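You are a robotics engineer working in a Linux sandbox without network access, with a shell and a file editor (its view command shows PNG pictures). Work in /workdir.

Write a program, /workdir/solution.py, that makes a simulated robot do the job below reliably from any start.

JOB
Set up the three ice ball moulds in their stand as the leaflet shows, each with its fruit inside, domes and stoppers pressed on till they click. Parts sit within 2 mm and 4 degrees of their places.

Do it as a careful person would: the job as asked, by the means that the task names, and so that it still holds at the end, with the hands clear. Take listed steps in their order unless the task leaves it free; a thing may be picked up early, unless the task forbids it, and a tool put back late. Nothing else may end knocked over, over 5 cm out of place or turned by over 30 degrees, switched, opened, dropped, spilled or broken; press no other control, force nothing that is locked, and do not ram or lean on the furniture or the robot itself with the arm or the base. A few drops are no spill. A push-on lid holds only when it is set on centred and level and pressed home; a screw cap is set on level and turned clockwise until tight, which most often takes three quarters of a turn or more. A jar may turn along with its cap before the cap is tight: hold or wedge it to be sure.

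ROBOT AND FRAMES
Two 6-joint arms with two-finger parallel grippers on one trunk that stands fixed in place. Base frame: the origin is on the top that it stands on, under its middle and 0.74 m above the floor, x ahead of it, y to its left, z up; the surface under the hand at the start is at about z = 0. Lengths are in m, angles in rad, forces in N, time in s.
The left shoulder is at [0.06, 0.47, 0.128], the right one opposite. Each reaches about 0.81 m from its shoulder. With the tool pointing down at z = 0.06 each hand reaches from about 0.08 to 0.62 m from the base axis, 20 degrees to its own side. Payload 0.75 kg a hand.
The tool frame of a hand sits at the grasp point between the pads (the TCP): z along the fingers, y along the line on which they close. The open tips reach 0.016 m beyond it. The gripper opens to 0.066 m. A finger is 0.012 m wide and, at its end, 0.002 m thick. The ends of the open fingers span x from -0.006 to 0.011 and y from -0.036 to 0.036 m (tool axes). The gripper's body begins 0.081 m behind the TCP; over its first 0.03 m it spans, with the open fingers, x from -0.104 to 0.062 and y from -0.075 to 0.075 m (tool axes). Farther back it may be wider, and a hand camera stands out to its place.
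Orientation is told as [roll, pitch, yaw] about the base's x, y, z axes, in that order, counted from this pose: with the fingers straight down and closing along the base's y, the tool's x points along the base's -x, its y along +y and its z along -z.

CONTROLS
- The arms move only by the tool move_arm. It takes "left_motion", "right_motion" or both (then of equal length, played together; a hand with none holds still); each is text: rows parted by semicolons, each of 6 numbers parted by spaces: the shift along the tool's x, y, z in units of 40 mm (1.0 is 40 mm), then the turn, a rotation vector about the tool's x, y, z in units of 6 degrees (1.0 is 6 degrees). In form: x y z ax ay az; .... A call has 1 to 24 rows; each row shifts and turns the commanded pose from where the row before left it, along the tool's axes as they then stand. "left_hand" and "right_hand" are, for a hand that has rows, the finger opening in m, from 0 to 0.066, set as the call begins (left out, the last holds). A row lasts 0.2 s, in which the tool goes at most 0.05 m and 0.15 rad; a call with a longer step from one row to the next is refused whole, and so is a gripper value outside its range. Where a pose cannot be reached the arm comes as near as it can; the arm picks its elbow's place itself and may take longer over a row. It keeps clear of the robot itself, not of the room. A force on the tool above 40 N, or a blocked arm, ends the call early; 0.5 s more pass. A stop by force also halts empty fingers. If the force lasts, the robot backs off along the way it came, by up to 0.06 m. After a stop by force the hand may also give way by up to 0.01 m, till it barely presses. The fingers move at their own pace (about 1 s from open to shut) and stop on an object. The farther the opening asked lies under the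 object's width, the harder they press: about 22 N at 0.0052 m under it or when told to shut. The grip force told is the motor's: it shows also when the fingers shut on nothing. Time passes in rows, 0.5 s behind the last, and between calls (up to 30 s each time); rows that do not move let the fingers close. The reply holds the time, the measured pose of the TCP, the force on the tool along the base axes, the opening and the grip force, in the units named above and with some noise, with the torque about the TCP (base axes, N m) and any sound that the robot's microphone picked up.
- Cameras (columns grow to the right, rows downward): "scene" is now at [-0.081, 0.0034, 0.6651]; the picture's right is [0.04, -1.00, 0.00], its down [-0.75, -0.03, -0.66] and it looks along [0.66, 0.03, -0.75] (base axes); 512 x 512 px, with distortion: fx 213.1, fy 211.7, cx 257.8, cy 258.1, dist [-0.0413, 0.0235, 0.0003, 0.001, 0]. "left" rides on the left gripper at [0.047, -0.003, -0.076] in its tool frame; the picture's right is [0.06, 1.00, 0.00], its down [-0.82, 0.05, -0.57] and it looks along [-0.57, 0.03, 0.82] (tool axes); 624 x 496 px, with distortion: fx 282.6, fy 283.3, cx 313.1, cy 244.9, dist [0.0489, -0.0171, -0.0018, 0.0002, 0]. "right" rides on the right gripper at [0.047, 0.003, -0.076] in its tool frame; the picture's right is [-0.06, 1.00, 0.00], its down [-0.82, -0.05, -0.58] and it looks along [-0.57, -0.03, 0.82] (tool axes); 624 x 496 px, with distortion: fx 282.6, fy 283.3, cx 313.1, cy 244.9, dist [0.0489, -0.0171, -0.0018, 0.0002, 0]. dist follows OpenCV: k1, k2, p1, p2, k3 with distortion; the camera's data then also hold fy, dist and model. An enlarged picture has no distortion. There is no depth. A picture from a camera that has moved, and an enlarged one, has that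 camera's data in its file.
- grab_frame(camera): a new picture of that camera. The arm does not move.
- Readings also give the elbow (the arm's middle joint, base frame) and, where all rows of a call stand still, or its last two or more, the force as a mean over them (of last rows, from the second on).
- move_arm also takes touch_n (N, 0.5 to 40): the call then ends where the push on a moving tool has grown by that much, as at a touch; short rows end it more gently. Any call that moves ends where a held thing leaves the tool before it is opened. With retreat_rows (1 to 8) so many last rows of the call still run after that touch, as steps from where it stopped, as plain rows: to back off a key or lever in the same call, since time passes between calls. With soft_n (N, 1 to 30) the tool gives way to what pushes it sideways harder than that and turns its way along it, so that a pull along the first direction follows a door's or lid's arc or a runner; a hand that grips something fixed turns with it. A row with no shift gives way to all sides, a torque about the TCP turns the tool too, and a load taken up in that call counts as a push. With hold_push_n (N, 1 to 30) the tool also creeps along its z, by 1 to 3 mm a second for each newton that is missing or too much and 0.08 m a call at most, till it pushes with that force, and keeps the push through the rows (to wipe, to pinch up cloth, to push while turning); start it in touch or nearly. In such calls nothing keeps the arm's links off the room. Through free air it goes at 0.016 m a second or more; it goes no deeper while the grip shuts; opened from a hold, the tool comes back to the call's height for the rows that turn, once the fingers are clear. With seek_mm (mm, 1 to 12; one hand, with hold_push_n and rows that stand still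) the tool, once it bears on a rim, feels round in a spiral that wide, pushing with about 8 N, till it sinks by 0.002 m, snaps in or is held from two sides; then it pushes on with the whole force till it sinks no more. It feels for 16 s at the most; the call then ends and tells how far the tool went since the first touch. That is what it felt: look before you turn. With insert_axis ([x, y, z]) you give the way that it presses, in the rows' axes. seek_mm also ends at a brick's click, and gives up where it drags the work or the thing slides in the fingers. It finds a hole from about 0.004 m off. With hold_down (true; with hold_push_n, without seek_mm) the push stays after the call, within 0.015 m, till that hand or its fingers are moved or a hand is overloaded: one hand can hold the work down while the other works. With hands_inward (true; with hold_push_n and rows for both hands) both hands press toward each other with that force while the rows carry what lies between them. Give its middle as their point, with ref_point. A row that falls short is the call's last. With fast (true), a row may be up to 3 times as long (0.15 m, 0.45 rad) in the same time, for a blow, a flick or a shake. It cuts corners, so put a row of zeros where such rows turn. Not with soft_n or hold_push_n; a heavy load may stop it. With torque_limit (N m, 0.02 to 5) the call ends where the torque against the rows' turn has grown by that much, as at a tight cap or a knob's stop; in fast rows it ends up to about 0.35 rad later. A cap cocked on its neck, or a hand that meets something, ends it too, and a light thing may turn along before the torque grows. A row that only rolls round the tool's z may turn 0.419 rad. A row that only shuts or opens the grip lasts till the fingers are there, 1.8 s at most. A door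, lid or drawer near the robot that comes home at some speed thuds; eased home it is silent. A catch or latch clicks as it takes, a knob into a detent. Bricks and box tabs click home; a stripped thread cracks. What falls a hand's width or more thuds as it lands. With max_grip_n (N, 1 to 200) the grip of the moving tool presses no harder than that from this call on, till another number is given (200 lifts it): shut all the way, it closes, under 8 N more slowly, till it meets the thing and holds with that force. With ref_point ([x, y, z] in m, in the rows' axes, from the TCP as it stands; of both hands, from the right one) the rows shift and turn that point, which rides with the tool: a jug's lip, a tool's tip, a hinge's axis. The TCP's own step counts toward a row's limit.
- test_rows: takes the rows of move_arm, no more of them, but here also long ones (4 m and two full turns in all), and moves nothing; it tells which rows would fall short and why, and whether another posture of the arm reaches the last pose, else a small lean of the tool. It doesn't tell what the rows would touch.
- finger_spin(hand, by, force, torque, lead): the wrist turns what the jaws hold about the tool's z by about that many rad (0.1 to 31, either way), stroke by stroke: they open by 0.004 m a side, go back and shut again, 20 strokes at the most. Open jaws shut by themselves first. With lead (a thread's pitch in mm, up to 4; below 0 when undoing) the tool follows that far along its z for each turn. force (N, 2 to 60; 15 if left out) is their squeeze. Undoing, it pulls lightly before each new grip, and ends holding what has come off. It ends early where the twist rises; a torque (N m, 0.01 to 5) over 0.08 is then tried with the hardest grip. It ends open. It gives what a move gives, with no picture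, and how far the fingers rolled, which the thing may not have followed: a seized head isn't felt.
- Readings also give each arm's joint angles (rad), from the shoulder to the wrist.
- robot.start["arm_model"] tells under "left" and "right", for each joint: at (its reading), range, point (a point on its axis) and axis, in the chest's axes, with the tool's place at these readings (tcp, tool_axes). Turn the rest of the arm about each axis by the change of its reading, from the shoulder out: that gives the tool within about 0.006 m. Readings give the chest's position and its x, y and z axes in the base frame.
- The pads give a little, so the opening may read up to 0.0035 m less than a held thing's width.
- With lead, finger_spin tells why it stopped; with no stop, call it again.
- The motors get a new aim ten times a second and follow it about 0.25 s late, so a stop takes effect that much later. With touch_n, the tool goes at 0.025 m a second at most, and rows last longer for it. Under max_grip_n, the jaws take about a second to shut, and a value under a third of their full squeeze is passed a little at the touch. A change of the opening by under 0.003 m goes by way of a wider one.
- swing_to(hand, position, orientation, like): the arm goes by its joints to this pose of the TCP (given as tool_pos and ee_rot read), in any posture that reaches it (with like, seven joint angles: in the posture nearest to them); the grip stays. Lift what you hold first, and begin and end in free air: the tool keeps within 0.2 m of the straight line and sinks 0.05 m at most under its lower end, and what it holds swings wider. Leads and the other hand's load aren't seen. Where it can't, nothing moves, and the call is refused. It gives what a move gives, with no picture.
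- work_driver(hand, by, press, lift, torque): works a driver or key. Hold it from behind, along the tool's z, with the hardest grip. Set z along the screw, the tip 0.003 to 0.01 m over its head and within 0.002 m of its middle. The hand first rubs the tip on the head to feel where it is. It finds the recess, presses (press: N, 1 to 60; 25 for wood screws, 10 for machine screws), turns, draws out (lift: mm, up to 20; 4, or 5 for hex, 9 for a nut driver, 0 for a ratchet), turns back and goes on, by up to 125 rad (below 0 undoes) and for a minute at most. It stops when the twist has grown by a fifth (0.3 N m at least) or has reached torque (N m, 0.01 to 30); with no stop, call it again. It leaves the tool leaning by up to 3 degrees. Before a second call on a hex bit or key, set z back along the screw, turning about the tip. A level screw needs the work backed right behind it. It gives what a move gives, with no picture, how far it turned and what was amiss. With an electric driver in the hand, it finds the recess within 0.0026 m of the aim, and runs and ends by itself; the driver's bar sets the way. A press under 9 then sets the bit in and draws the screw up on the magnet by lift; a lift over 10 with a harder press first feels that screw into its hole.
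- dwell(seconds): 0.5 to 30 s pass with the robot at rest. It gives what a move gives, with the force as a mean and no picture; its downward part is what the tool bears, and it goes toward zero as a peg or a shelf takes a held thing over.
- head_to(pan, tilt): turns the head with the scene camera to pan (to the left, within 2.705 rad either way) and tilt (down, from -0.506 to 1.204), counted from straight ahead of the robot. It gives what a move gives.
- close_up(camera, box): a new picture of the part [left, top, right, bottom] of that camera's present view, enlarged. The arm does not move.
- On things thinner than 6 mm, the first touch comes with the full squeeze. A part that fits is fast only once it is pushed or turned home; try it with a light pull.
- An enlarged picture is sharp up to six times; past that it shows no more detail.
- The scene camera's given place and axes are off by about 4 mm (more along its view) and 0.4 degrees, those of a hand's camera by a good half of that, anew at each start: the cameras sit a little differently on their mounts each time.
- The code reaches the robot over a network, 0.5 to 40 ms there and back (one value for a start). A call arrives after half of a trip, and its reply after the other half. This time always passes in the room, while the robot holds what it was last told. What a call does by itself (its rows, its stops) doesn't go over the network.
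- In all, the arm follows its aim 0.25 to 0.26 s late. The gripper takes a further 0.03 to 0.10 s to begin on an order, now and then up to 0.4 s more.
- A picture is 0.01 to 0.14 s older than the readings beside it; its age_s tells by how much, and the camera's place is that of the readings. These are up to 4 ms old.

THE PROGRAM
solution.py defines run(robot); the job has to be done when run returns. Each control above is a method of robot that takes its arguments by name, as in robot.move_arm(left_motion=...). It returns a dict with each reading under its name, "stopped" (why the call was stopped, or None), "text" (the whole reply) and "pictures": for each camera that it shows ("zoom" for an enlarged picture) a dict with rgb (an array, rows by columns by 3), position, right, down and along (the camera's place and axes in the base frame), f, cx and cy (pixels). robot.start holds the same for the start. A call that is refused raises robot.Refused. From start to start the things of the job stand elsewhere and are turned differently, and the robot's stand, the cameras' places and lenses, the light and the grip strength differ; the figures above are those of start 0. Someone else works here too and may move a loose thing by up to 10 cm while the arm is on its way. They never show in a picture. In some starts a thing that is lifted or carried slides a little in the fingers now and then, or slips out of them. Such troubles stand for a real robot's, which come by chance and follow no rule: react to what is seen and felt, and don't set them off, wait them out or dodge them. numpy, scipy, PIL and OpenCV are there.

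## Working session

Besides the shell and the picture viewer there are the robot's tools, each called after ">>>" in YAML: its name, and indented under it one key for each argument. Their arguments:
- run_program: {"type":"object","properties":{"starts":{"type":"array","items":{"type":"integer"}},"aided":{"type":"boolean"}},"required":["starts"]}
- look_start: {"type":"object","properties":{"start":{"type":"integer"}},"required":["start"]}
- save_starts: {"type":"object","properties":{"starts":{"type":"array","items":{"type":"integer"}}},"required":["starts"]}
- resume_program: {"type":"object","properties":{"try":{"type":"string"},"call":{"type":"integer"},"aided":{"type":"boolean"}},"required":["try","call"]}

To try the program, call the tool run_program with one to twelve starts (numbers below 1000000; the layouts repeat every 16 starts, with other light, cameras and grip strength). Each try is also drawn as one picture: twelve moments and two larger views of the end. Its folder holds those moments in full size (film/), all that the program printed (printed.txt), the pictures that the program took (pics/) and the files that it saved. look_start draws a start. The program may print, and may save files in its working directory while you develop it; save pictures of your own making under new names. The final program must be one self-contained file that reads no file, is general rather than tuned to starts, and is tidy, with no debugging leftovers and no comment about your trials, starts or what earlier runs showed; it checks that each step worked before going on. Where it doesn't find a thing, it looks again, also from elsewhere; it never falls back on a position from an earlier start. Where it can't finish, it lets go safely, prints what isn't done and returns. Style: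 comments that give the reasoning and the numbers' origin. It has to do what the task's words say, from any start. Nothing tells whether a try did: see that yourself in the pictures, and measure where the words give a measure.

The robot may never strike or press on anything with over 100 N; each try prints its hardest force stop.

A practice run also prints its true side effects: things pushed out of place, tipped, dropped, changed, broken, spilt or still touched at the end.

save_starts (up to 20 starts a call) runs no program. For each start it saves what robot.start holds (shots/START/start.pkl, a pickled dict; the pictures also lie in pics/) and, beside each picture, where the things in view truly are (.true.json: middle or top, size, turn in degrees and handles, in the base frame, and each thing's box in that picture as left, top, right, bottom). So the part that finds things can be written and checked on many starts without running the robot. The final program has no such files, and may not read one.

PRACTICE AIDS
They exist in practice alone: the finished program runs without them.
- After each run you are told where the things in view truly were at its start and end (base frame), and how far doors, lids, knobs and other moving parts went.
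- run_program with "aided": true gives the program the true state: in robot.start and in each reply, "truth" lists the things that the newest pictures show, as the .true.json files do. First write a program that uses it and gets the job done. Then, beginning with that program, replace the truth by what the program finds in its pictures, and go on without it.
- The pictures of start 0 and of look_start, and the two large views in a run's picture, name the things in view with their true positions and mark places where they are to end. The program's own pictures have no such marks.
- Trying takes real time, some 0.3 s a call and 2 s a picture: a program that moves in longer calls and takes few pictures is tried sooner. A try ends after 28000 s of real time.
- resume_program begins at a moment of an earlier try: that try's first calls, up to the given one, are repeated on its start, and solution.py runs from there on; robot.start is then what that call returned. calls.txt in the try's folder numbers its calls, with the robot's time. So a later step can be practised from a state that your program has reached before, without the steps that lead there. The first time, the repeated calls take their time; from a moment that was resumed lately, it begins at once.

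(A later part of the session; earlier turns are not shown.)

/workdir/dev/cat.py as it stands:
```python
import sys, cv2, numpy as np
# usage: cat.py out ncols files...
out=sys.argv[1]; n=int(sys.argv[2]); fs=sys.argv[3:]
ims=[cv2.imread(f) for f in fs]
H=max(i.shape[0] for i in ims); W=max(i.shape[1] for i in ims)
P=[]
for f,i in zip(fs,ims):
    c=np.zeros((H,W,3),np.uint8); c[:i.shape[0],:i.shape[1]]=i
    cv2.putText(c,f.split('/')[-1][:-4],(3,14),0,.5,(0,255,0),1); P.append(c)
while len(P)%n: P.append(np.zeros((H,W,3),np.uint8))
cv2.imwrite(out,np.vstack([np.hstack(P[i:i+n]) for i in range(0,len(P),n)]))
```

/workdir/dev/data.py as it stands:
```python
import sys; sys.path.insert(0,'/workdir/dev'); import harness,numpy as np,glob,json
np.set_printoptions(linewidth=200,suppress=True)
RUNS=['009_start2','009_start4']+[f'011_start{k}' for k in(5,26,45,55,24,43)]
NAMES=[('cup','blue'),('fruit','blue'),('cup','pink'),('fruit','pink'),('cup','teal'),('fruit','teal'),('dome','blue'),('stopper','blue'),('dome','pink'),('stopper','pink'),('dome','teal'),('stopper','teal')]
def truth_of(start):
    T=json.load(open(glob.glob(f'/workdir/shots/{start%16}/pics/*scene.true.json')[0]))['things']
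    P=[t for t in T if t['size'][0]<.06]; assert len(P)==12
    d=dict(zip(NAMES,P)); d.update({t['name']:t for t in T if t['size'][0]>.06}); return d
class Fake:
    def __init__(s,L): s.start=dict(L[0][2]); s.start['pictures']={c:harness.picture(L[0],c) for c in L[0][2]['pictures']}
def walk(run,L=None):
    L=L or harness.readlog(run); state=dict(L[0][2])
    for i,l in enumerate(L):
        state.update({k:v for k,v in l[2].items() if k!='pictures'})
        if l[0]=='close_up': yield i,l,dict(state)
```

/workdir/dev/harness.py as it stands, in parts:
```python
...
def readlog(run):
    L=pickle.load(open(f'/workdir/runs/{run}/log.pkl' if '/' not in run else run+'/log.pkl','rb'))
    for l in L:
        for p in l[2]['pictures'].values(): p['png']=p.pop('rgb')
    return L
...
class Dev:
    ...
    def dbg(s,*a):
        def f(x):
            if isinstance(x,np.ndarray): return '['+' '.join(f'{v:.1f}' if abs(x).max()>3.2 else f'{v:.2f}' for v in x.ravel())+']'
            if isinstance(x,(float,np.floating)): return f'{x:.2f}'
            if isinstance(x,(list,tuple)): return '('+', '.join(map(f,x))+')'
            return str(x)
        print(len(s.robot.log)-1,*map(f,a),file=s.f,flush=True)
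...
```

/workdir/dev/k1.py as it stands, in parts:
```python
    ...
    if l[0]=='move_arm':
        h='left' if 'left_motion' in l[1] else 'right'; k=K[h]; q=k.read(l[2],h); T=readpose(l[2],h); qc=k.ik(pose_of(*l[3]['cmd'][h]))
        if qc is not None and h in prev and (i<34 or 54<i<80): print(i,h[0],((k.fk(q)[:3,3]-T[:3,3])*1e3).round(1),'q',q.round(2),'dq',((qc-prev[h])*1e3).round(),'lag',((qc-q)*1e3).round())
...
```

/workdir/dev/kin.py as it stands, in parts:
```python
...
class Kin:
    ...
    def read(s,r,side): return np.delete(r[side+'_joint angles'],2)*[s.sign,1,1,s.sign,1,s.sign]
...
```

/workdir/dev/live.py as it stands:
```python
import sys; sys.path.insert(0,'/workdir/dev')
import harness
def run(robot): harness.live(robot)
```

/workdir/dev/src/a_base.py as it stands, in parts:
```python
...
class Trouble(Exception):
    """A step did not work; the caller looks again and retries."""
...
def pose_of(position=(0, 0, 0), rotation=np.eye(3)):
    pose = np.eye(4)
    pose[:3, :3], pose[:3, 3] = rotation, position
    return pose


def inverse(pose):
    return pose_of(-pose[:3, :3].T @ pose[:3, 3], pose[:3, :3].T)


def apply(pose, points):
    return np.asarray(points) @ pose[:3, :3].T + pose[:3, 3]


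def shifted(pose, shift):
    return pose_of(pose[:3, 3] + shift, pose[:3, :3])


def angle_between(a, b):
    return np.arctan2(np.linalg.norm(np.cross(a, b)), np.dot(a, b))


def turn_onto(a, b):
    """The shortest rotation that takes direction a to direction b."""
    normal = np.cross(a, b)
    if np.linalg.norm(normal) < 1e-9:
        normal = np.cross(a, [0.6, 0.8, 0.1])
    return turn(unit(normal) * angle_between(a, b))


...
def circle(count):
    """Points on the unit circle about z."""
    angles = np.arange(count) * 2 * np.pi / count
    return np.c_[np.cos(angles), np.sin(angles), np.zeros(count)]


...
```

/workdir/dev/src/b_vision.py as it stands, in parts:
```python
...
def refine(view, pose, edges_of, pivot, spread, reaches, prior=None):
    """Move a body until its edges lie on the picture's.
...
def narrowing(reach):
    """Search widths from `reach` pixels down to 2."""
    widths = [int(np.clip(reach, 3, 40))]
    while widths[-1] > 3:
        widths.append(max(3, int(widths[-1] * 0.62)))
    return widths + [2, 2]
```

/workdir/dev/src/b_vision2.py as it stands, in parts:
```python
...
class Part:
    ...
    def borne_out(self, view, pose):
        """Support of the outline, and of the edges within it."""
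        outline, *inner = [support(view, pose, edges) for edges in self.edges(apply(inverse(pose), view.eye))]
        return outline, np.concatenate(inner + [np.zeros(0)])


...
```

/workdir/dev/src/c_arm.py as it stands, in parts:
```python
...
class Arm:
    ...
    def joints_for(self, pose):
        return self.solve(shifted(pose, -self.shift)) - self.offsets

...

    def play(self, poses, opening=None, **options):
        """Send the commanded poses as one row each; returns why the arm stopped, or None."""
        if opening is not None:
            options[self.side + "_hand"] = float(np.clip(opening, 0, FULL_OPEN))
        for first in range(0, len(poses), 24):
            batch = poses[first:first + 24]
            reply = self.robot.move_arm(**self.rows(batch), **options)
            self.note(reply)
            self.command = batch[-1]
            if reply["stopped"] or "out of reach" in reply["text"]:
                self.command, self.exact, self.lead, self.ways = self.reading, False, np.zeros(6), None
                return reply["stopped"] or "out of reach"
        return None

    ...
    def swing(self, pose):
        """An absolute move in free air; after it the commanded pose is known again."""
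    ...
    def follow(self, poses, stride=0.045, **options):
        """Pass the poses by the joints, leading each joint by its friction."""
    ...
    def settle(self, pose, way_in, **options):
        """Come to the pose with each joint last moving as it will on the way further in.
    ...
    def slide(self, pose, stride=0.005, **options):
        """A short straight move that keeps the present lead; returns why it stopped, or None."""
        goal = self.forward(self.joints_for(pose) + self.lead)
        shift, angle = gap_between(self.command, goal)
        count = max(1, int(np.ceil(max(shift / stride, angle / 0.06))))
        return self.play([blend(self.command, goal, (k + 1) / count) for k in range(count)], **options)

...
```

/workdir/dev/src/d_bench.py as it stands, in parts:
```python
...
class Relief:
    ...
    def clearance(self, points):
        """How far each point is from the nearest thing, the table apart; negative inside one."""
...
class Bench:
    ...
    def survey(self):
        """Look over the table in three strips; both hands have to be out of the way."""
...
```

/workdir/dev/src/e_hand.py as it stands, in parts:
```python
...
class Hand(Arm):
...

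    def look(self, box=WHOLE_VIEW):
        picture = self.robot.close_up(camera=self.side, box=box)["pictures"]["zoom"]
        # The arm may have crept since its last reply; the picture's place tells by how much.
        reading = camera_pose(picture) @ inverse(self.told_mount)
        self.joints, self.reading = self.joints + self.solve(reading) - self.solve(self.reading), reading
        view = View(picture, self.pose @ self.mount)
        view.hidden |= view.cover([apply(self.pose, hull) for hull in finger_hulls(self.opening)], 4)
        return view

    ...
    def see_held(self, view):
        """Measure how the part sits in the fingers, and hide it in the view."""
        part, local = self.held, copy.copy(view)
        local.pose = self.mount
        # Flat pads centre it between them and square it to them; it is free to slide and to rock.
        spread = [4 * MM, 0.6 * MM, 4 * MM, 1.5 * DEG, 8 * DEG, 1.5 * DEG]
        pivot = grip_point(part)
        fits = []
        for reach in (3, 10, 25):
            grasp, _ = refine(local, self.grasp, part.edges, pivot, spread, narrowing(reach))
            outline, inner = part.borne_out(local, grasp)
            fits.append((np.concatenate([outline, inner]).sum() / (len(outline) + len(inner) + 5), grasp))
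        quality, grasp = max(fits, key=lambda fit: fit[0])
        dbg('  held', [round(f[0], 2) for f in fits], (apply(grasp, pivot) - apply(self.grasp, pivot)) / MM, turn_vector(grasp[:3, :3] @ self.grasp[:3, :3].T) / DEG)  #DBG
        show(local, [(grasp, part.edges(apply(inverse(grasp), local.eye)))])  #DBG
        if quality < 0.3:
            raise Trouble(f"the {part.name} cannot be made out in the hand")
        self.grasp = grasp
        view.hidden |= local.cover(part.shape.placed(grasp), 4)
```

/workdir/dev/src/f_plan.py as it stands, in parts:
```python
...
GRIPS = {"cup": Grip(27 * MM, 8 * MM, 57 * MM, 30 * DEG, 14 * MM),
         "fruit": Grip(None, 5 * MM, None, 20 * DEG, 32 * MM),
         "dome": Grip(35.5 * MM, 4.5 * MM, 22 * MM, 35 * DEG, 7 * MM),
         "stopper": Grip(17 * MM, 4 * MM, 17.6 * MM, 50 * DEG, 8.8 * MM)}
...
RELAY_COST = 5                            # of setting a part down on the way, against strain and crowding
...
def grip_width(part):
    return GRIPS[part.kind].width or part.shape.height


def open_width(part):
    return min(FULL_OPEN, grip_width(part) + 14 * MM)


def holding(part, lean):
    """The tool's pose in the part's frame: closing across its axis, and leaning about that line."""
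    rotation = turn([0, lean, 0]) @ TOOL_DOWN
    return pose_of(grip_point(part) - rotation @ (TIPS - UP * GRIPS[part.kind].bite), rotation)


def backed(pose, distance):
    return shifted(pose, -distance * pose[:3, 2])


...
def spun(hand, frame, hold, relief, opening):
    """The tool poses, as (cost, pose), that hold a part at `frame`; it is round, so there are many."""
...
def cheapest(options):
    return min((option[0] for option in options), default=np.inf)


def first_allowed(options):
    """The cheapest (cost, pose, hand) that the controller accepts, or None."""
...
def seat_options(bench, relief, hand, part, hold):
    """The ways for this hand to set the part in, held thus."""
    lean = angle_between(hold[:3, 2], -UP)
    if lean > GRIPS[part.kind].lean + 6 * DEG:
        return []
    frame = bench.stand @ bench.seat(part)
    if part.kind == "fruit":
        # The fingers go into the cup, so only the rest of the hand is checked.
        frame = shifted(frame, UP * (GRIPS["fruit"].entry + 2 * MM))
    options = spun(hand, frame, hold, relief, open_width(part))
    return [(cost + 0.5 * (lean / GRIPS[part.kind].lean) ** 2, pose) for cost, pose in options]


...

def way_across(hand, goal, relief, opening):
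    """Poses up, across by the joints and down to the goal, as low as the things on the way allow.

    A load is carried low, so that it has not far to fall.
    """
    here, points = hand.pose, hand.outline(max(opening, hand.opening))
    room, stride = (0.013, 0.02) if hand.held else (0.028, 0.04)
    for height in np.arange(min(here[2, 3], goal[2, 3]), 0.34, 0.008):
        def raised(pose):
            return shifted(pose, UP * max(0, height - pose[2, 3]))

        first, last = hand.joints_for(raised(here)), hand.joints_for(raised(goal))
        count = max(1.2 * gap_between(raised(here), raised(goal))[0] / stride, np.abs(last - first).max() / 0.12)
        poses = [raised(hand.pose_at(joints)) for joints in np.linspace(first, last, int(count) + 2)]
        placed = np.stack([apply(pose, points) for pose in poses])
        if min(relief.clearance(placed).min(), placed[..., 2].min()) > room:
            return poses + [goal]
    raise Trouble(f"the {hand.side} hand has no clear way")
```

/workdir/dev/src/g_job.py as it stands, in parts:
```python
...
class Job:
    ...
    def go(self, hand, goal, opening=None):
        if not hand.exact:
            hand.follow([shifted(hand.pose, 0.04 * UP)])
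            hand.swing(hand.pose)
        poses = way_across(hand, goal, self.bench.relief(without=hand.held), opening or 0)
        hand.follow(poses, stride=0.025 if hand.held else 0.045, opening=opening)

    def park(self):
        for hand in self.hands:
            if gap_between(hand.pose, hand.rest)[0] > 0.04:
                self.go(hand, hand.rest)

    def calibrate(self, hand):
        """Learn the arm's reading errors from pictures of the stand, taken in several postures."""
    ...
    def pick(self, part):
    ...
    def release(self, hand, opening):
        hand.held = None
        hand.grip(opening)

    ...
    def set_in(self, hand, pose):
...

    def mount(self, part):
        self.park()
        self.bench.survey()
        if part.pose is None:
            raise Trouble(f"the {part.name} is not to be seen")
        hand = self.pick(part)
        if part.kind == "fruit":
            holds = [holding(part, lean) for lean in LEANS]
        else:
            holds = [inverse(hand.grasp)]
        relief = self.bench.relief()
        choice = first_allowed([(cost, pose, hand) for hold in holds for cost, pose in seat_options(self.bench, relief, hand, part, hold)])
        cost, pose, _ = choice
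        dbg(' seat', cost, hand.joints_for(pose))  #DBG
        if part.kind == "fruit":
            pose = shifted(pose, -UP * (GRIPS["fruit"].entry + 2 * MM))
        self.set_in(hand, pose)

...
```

View /workdir/runs/012_start0/film.png

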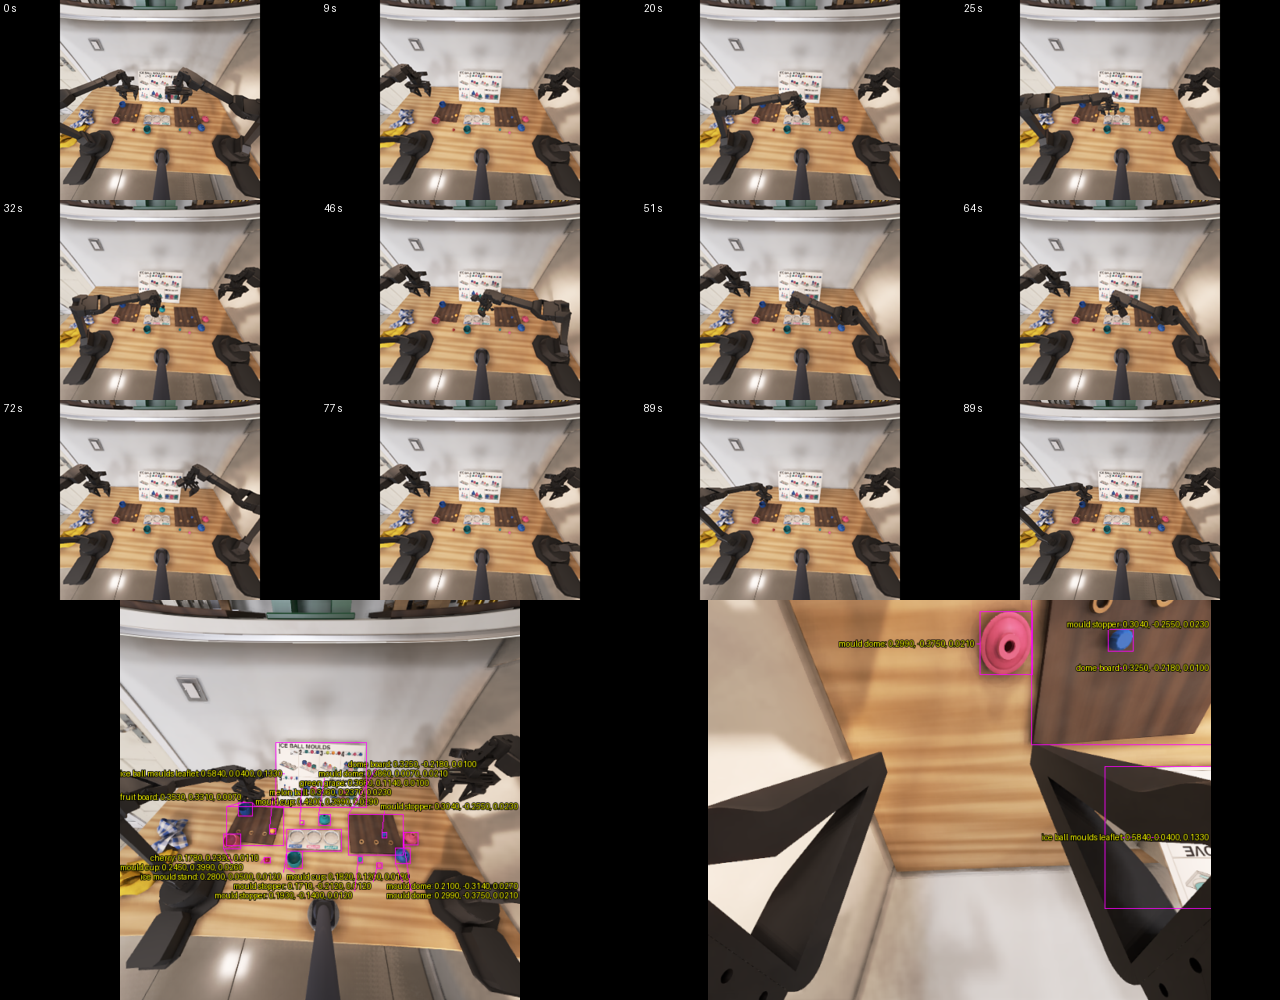

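```bash
cd /workdir/dev; cat > l.py <<'E'
from data import *
L=harness.readlog(sys.argv[1])
for i in map(int,sys.argv[2:]):
    n,k,r,_=L[i]; side='left' if any('left' in str(x) for x in list(k)+list(k.values())) else 'right'
    print('--',i,n,{a:(b if 'motion' not in a else f"{b.count(';')+1} rows") for a,b in k.items()})
    print(' | '.join(x for x in r['text'].split('\n') if not x.startswith(('chest','head','left' if side=='right' else 'right')) and 'elbow' not in x and 'allow' not in x))
E
python3 l.py 012_start0 46 47 48 49; python3 - <<'E'
import sys; sys.path.insert(0,'/workdir/dev')
from data import *
L=harness.readlog('012_start0'); print(L[49][1]['left_motion'].replace(';','\n')[:900])
E
python3 cat.py ../view/a.png 2 ../runs/012_start0/dbg/*.jpg
```

```text
-- 46 move_arm {'left_motion': '5 rows', 'touch_n': 12}
time: 85.0 | left_tool_pos: [0.4262, 0.3985, 0.0474] | left_ee_rot: [0.035, -0.008, -0.27] | left_ft_force: [0.8, -0.3, 1.3] | left_moment: [0.02, 0.11, -0.04] | left_gripper_width: 0.0663 | left_gripper_force: 0.0 | left_joint angles: [0.211, 0.204, 0.0, 1.941, -0.04, 0.988, -0.038]
-- 47 move_arm {'left_motion': '1 rows', 'max_grip_n': 200, 'left_hand': 0.0}
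time: 86.5 | left_tool_pos: [0.4263, 0.3984, 0.047] | left_ee_rot: [0.035, -0.01, -0.27] | left_ft_force: [0.5, 0.2, 8.9] | left_mean force: [0.15, -0.04, 5.83] | left_moment: [-0.03, 0.18, 0.04] | left_gripper_width: 0.0559 | left_gripper_force: 22.0 | left_joint angles: [0.211, 0.204, 0.0, 1.943, -0.04, 0.984, -0.038]
-- 48 test_rows {'left_motion': '3 rows'}
every row is in reach
-- 49 move_arm {'left_motion': '22 rows'}
time: 88.8 | left_tool_pos: [0.4207, 0.3444, 0.0662] | left_ee_rot: [0.037, -0.009, -0.36] | left_ft_force: [2.2, 0.3, 0.2] | left_moment: [-0.05, 0.11, 0.03] | left_gripper_width: 0.0001 | left_gripper_force: 13.9 | left_joint angles: [0.354, 0.197, 0.0, 1.876, -0.042, 1.059, 0.016] | stopped in row 9 (left hand): the held thing left the tool; the commanded pose is now the measured one
-0.13350 0.04586 -0.36565 -0.06921 -0.38249 -0.00511
-0.00262 0.02161 -0.40311 -0.01100 0.00092 -0.01761
0.05248 -0.08427 0.28751 0.01987 0.29233 0.02199
-0.08218 -0.39484 -0.04256 0.01013 -0.01553 0.25840
-0.07594 -0.39855 -0.04262 0.01035 -0.01536 0.25842
-0.06960 -0.40216 -0.04268 0.01057 -0.01518 0.25844
-0.06317 -0.40565 -0.04273 0.01078 -0.01500 0.25845
-0.05665 -0.40902 -0.04278 0.01099 -0.01482 0.25847
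-0.05004 -0.41227 -0.04283 0.01120 -0.01463 0.25849
-0.04335 -0.41540 -0.04287 0.01140 -0.01444 0.25851
-0.03657 -0.41840 -0.04291 0.01161 -0.01424 0.25853
-0.02972 -0.42128 -0.04295 0.01180 -0.01404 0.25854
-0.02278 -0.42403 -0.04298 0.01200 -0.01384 0.25856
-0.01577 -0.42666 -0.04301 0.01219 -0.01363 0.25858
-0.00868 -0.42915 -0.04304 0.01237 -0.01342 0.25860
-0.00153 -0.43151 -0.04306 0.01256 -0.01320 0.25862
0.00569 -0.43373 -0.04308 0.01273 -0.01298 0.25864
0.01298 -0.43582 -0
```

View /workdir/view/a.png

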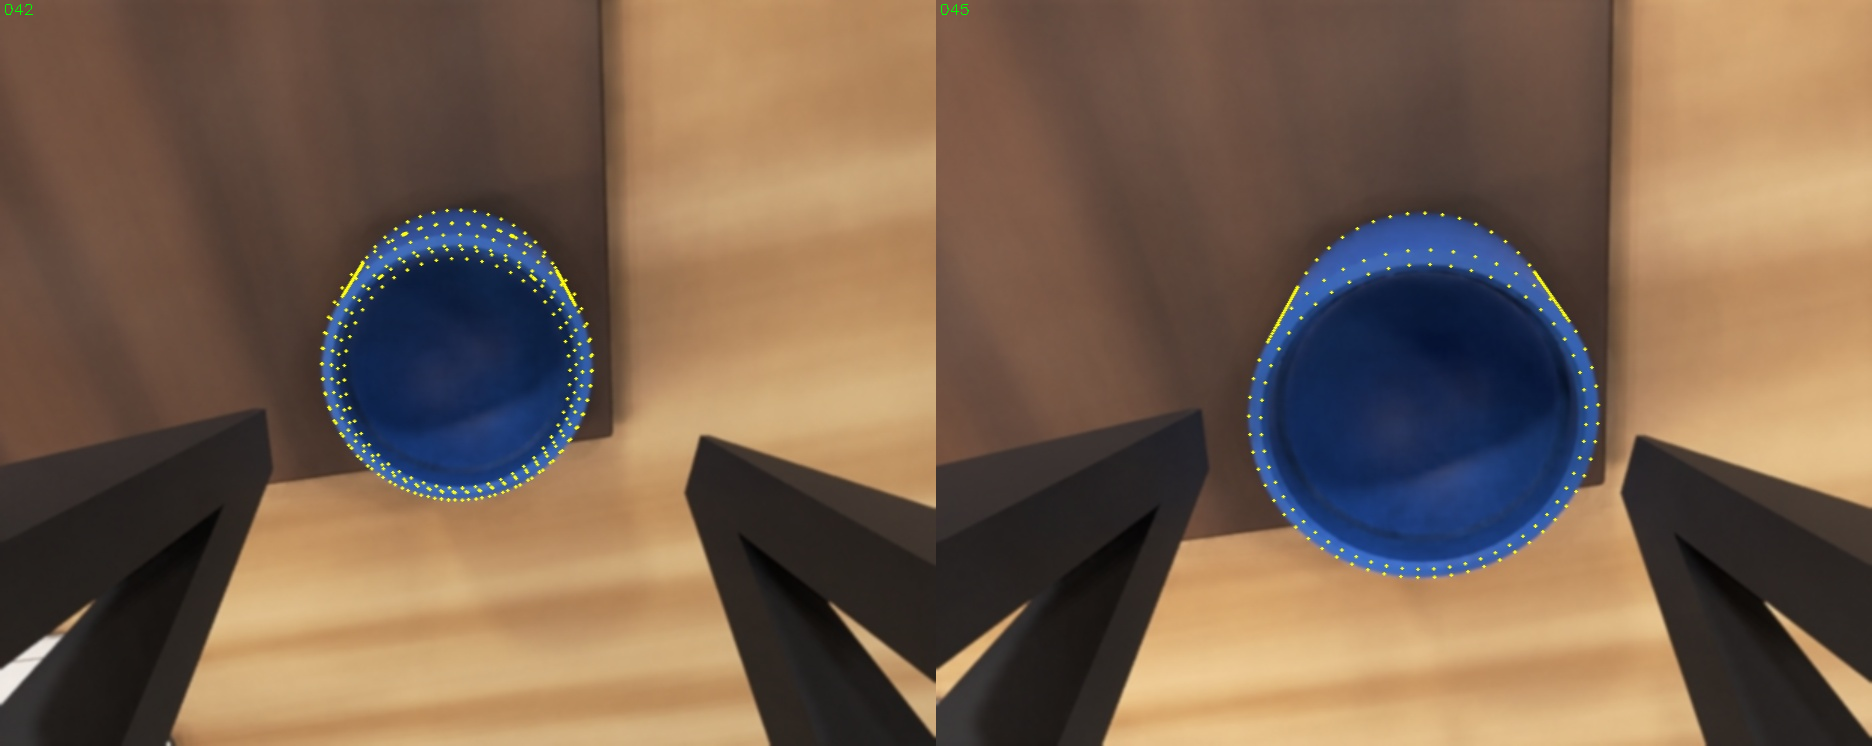

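```bash
cd /workdir; cat > solution.py <<'E'
import sys; sys.path.insert(0,'/workdir/dev')
import harness,cv2,numpy as np
def run(robot):
    def pic(n): cv2.imwrite(f'x{n}.jpg',np.asarray(robot.close_up(camera='left',box=[0,0,624,496])['pictures']['zoom']['rgb'])[...,::-1])
    pic(0)
    for k in range(1,6):
        r=robot.move_arm(left_motion='0 0 -0.15 0 0 0;0 0 -0.15 0 0 0')
        print(r['left_tool_pos'],r['left_ft_force'],r['left_gripper_width'],r['left_gripper_force'],r['stopped']); pic(k)
E
```

```text
(no output)
```

>>> resume_program:
  try: "012_start0"
  call: 47
  aided: true

```text
start 0: the program ran to its end; ended at 92 s after 11 calls; force stops 0; side effects: ice blue cup is still touched; picture: runs/013_start0/film.png
truly, at the start (base frame, m): mould cup middle [0.421, 0.399, 0.029], turned -146.0 degrees; cherry middle [0.178, 0.232, 0.011], turned -111.0 degrees; mould cup middle [0.245, 0.399, 0.026], turned -146.0 degrees; melon ball middle [0.306, 0.237, 0.023], turned 162.0 degrees; mould cup middle [0.182, 0.12, 0.018], turned 166.0 degrees; green grape middle [0.366, 0.114, 0.01], turned -134.0 degrees; mould dome middle [0.21, -0.314, 0.027], turned -20.0 degrees; mould stopper middle [0.304, -0.255, 0.023], turned 77.0 degrees; mould dome middle [0.299, -0.375, 0.021], turned -9.0 degrees; mould stopper middle [0.171, -0.212, 0.012], turned -44.0 degrees; mould dome middle [0.386, 0.007, 0.021], turned 32.0 degrees; mould stopper middle [0.193, -0.14, 0.012], turned 128.0 degrees; fruit board middle [0.353, 0.331, 0.007], turned -93.0 degrees; ice mould stand middle [0.28, 0.05, 0.012], turned -90.0 degrees; dome board middle [0.325, -0.218, 0.01], turned -90.0 degrees; ice ball moulds leaflet middle [0.584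, 0.04, 0.133], turned -93.0 degrees
truly, at the end (base frame, m): mould cup middle [0.417, 0.401, 0.065], turned -145.0 degrees; cherry middle [0.178, 0.232, 0.011], turned -111.0 degrees; mould cup middle [0.245, 0.399, 0.026], turned -146.0 degrees; melon ball middle [0.306, 0.237, 0.023], turned 162.0 degrees; mould cup middle [0.182, 0.12, 0.018], turned 166.0 degrees; green grape middle [0.366, 0.114, 0.01], turned -134.0 degrees; mould dome middle [0.21, -0.314, 0.027], turned -20.0 degrees; mould stopper middle [0.304, -0.255, 0.023], turned 77.0 degrees; mould dome middle [0.299, -0.375, 0.021], turned -9.0 degrees; mould stopper middle [0.171, -0.212, 0.012], turned -44.0 degrees; mould dome middle [0.386, 0.007, 0.021], turned 32.0 degrees; mould stopper middle [0.193, -0.14, 0.012], turned 128.0 degrees; fruit board middle [0.353, 0.331, 0.007], turned -93.0 degrees; dome board middle [0.325, -0.218, 0.01], turned -90.0 degrees; checked tea towel middle [0.267, 0.699, 0.019], its own corners [[0.354, 0.665, 0.01], [0.28, 0.741, 0.001], [0.174, 0.782, 0.001], [0.284, 0.634, 0.042]], 20% lying open; ice mould stand middle [0.28, 0.05, 0.012], turned -90.0 degrees
[0.4211, 0.3996, 0.0478] [1.1, 0.2, -2.8] 0.056 21.7 None
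[0.4203, 0.3996, 0.0592] [0.6, 0.5, -3.7] 0.0563 16.0 None
[0.4205, 0.3997, 0.0706] [0.3, 0.1, -2.9] 0.0556 22.0 None
[0.4217, 0.3994, 0.0825] [0.5, 0.2, -2.5] 0.0556 21.2 None
[0.4216, 0.3995, 0.0951] [0.1, 0.0, -2.8] 0.0556 21.5 None
```

```bash
cd /workdir; python3 dev/cat.py view/a.png 3 runs/013_start0/x*.jpg
```

```text
(no output)
```

View /workdir/view/a.png

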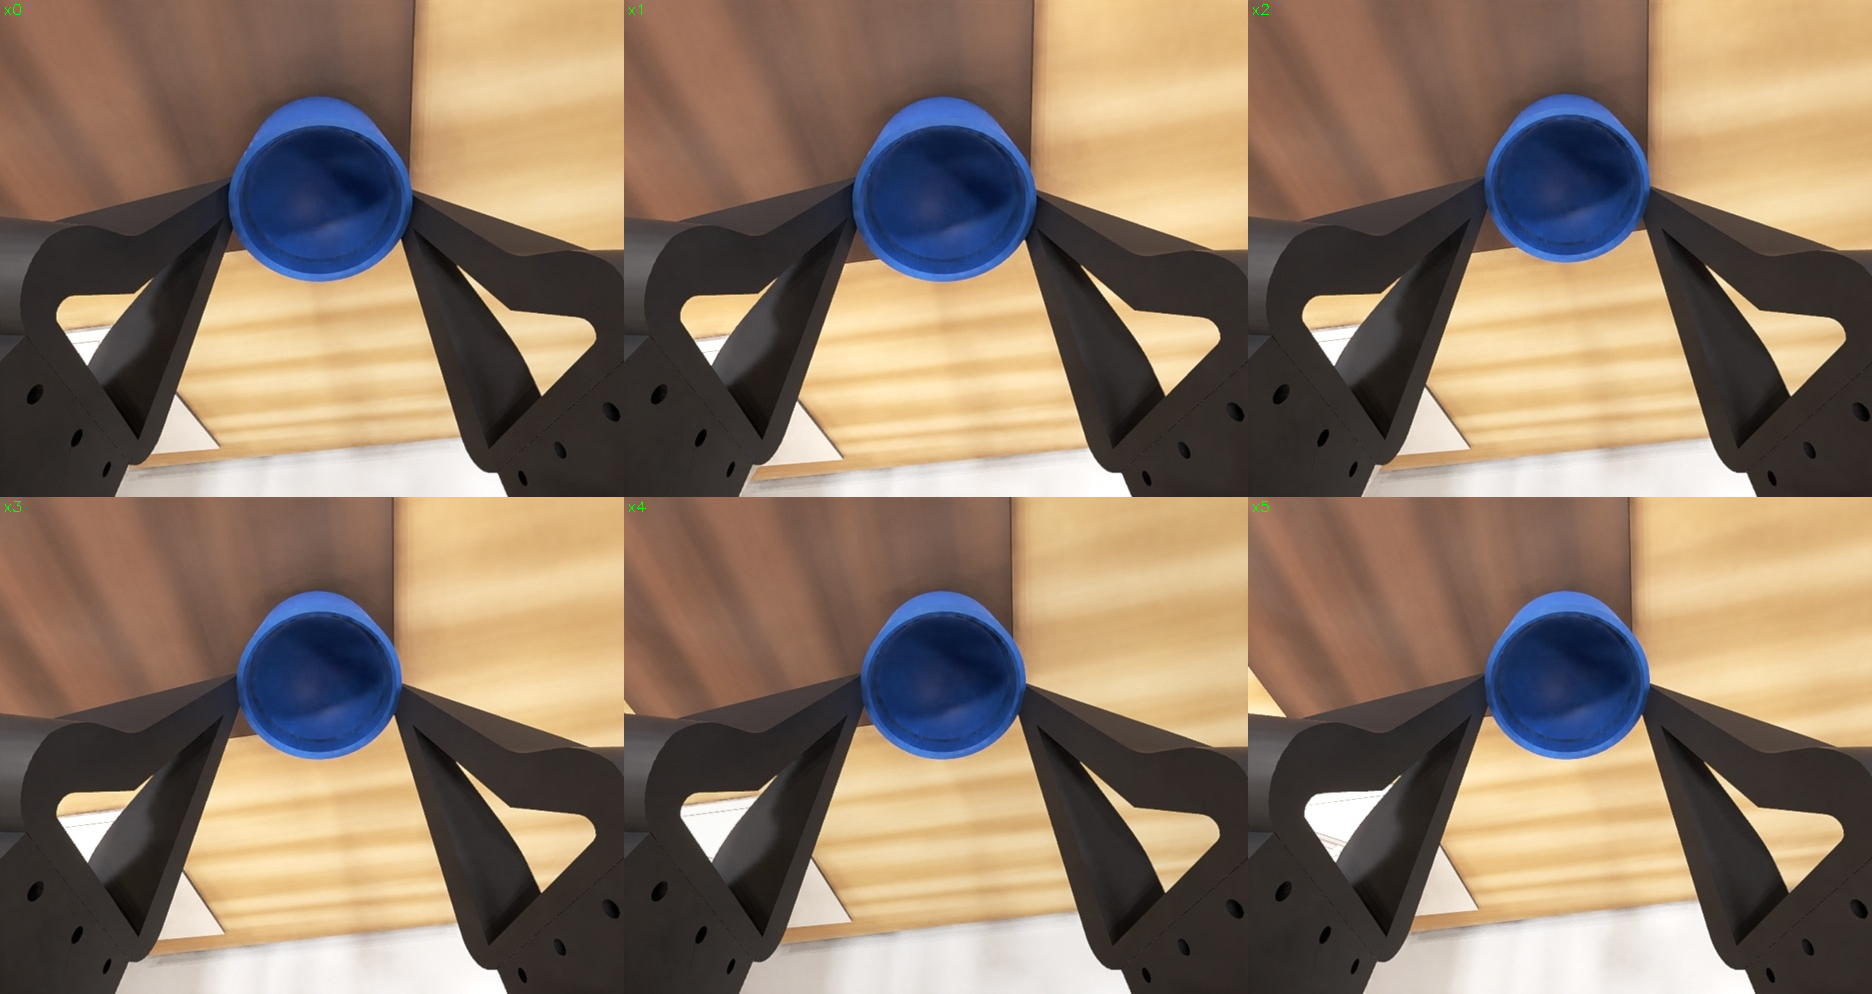

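```bash
cd /workdir/dev; python3 - <<'E'
p='src/e_hand.py'; s=open(p).read()
old=s[s.index("        fits = []\n        for reach in (3, 10, 25):"):s.index("        quality, grasp = max(fits")]
new='''        down, fits = self.pose[:3, :3].T @ -UP, []
        for slid, reach in ((0, 3), (0, 12), (4, 12), (8, 12), (13, 12), (0, 28)):
            grasp, _ = refine(local, shifted(self.grasp, slid * MM * down), part.edges, pivot, spread, narrowing(reach))
            borne = np.concatenate(part.borne_out(local, grasp))
            fits.append((borne.sum() / (len(borne) + 5), grasp))
            if fits[-1][0] > 0.8:
                break
'''
s=s.replace(old,new)
s=s.replace('''    def look(self, box''','''    def play(self, poses, opening=None, **options):
        stopped = super().play(poses, opening, **options)
        if self.held and (self.opening < grip_width(self.held) - 6 * MM or "left the tool" in (stopped or "")):
            part, self.held = self.held, None
            raise Trouble(f"the {part.name} slipped out of the fingers")
        return stopped

    def look(self, box''')
open(p,'w').write(s)
p='src/f_plan.py'; s=open(p).read()
s=s.replace("room, stride = (0.013, 0.02)","room, stride = (0.02, 0.02)")
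s=s.replace('''def way_across(''','''def holds_of(hand):
    """The tool's pose in the held part's frame; a fruit has no axis, and allows any."""
    part = hand.held
    if part.kind != "fruit":
        return [inverse(hand.grasp)]
    centre = apply(hand.grasp, part.shape.middle)
    rotations = [holding(part, lean)[:3, :3] for lean in np.arange(-20, 21, 10) * DEG]
    return [pose_of(part.shape.middle - rotation @ centre, rotation) for rotation in rotations]


def relay_options(bench, relief, hand, hands):
    """The ways to set the held part down on a free spot, from where some hand gets it home."""
    part, holds = hand.held, holds_of(hand)
    spots = np.array([[x, y, 0] for x in np.arange(0.1, 0.48, 0.02) for y in np.arange(-0.24, 0.34, 0.02)])
    room = np.minimum(relief.clearance(spots) - part.shape.radius, 0.045)
    merit = room / 0.01 - np.linalg.norm(spots - bench.stand[:3, 3], axis=1) / 0.15
    chosen = []
    for spot in spots[np.argsort(-merit)][np.sort(-merit) < 0]:
        if len(chosen) < 6 and all(np.linalg.norm(spot - other) > 0.07 for other in chosen):
            chosen.append(spot)
    if angle_between(holds[0][:3, 2], -UP) < 56 * DEG:
        stances = [pose_of()]
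    else:                                 # it can only be laid on its side
        stances = [pose_of(UP * part.shape.radius, turn_onto(UP, out)) for out in circle(8)]
    upright = holding(part, 0)
    finishers = [(cheapest(seat_options(bench, relief, other, part, upright)), other) for other in hands]
    options = []
    for spot in chosen:
        onward = min(cost + cheapest(spun(other, pose_of(spot), upright, relief, open_width(part)))
                     for cost, other in finishers)
        options += [(cost + min(onward, 10), pose, hand) for stance in stances for hold in holds
                    for cost, pose in spun(hand, shifted(stance, spot), hold, relief, open_width(part))]
    return options


def way_across(''')
s=s.replace('''    if part.kind == "fruit":
        # The fingers go into the cup, so only the rest of the hand is checked.
        frame = shifted(frame, UP * (GRIPS["fruit"].entry + 2 * MM))
    options = spun(hand, frame, hold, relief, open_width(part))
    return [(cost + 0.5 * (lean / GRIPS[part.kind].lean) ** 2, pose) for cost, pose in options]''','''    # With a fruit the fingers go into the cup, so the hand is checked as it passes the rim.
    above = UP * GRIPS["fruit"].entry * (part.kind == "fruit")
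    return [(cost + 0.5 * (lean / GRIPS[part.kind].lean) ** 2, shifted(pose, -above), hand)
            for cost, pose in spun(hand, shifted(frame, above), hold, relief, open_width(part))]''')
open(p,'w').write(s)
p='src/g_job.py'; s=open(p).read()
old=s[s.index("    def mount(self, part):"):]
new='''    def set_down(self, hand, pose):
        part = hand.held
        self.go(hand, shifted(pose, 0.025 * UP))
        before = hand.grasp
        hand.see_held(hand.look())
        pose = pose @ before @ inverse(hand.grasp)
        hand.settle(shifted(pose, 0.01 * UP), -UP)
        hand.slide(shifted(pose, -2 * MM * UP), stride=0.003)
        dbg('  set down', (hand.pose - pose)[:3, 3] / MM, hand.force)  #DBG
        self.release(hand, open_width(part))
        hand.follow([backed(hand.pose, 0.02), backed(hand.pose, 0.05)])

    def deliver(self, hand):
        """Take the held part to its seat or, if this hand cannot, to where the next grasp can."""
        bench, part = self.bench, hand.held
        hand.follow([shifted(hand.pose, 0.03 * UP)], stride=0.015)
        hand.see_held(hand.look())
        relief = bench.relief()
        options = [option for hold in holds_of(hand) for option in seat_options(bench, relief, hand, part, hold)]
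        choice = first_allowed([option for option in options if option[0] < RELAY_COST + 1])
        dbg(' seat', cheapest(options), choice and hand.joints_for(choice[1]))  #DBG
        if choice:
            return self.set_in(hand, choice[1])
        choice = first_allowed(relay_options(bench, relief, hand, self.hands))
        dbg(' relay', choice and (choice[0], choice[1][:3, 3]))  #DBG
        if choice is None:
            raise Trouble(f"there is nowhere to set the {part.name} down")
        self.set_down(hand, choice[1])

    def mount(self, part):
        for _ in range(8):
            try:
                self.park()
                self.bench.survey()
                if part.pose is None:
                    raise Trouble(f"the {part.name} is not to be seen")
                self.deliver(self.pick(part))
                if part in self.bench.placed:
                    return
            except Trouble as trouble:
                print(f"Trying again: {trouble}.")
                dbg('!!', trouble)  #DBG
                if any(hand.held for hand in self.hands):
                    raise
        raise Trouble("gave up")

    def do(self):
        for hand in self.hands:
            hand.swing(hand.rest)
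        self.bench.survey()
        for hand in self.hands:
            self.calibrate(hand)
            self.park()
        for part in self.bench.parts:
            dbg('==', part.name)  #DBG
            self.mount(part)
        self.park()


def run(robot):
    Job(robot).do()
'''
s=s.replace(old,new)
open(p,'w').write(s)
E
cp live.py ../solution.py
```

```text
(no output)
```

>>> run_program:
  starts: [0]
  aided: true

```text
start 0: the program ran to its end; ended at 391 s after 307 calls; force stops 1, the hardest at 43 N; side effects: none; picture: runs/014_start0/film.png
truly, at the start (base frame, m): mould cup middle [0.421, 0.399, 0.029], turned -146.0 degrees; cherry middle [0.178, 0.232, 0.011], turned -111.0 degrees; mould cup middle [0.245, 0.399, 0.026], turned -146.0 degrees; melon ball middle [0.306, 0.237, 0.023], turned 162.0 degrees; mould cup middle [0.182, 0.12, 0.018], turned 166.0 degrees; green grape middle [0.366, 0.114, 0.01], turned -134.0 degrees; mould dome middle [0.21, -0.314, 0.027], turned -20.0 degrees; mould stopper middle [0.304, -0.255, 0.023], turned 77.0 degrees; mould dome middle [0.299, -0.375, 0.021], turned -9.0 degrees; mould stopper middle [0.171, -0.212, 0.012], turned -44.0 degrees; mould dome middle [0.386, 0.007, 0.021], turned 32.0 degrees; mould stopper middle [0.193, -0.14, 0.012], turned 128.0 degrees; fruit board middle [0.353, 0.331, 0.007], turned -93.0 degrees; ice mould stand middle [0.28, 0.05, 0.012], turned -90.0 degrees; dome board middle [0.325, -0.218, 0.01], turned -90.0 degrees; ice ball moulds leaflet middle [0.584, 0.04, 0.133], turned -93.0 degrees
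truly, at the end (base frame, m): mould cup middle [0.285, 0.126, 0.028], turned 173.0 degrees; mould cup middle [0.284, 0.05, 0.028], turned 153.0 degrees; melon ball middle [0.284, 0.05, 0.028], turned 131.0 degrees; mould cup middle [0.285, -0.026, 0.028], turned 136.0 degrees; green grape middle [0.287, -0.025, 0.027], turned 152.0 degrees; mould dome middle [0.285, 0.126, 0.06], turned -117.0 degrees; mould stopper middle [0.304, -0.255, 0.023], turned 76.0 degrees; mould dome middle [0.284, 0.05, 0.06], turned 18.0 degrees; mould stopper middle [0.171, -0.212, 0.012], turned -44.0 degrees; mould dome middle [0.278, -0.027, 0.062], turned 27.0 degrees; mould stopper middle [0.193, -0.14, 0.012], turned 128.0 degrees; fruit board middle [0.353, 0.331, 0.007], turned -93.0 degrees; dome board middle [0.325, -0.218, 0.01], turned -90.0 degrees; checked tea towel middle [0.267, 0.699, 0.019], its own corners [[0.354, 0.665, 0.01], [0.28, 0.741, 0.001], [0.174, 0.782, 0.001], [0.284, 0.634, 0.042]], 20% lying open; cocktail napkin middle [0.105, 0.698, 0.015], its own corners [[0.082, 0.72, 0.004], [0.071, 0.82, 0.001], [0.094, 0.636, 0.033], [0.187, 0.652, 0.001]], 32% lying open
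Trying again: the teal dome slipped out of the fingers.
Trying again: the left arm was stopped on its way: stopped in row 2 (left hand): the held thing left the tool; the commanded pose is now the measured one.
Trying again: the teal dome is not to be seen.
Trying again: the teal dome is not to be seen.
Trying again: the teal dome is not to be seen.
Trying again: the teal dome is not to be seen.
Trying again: the teal dome is not to be seen.
Trying again: the teal dome is not to be seen.
Traceback (most recent call last):
  File "/workdir/dev/src/g_job.py", line 238, in run
    Job(robot).do()
    ~~~~~~~~~~~~~^^
  File "/workdir/dev/src/g_job.py", line 233, in do
    self.mount(part)
    ~~~~~~~~~~^^^^^^
  File "/workdir/dev/src/g_job.py", line 222, in mount
    raise Trouble("gave up")
Trouble: gave up
```

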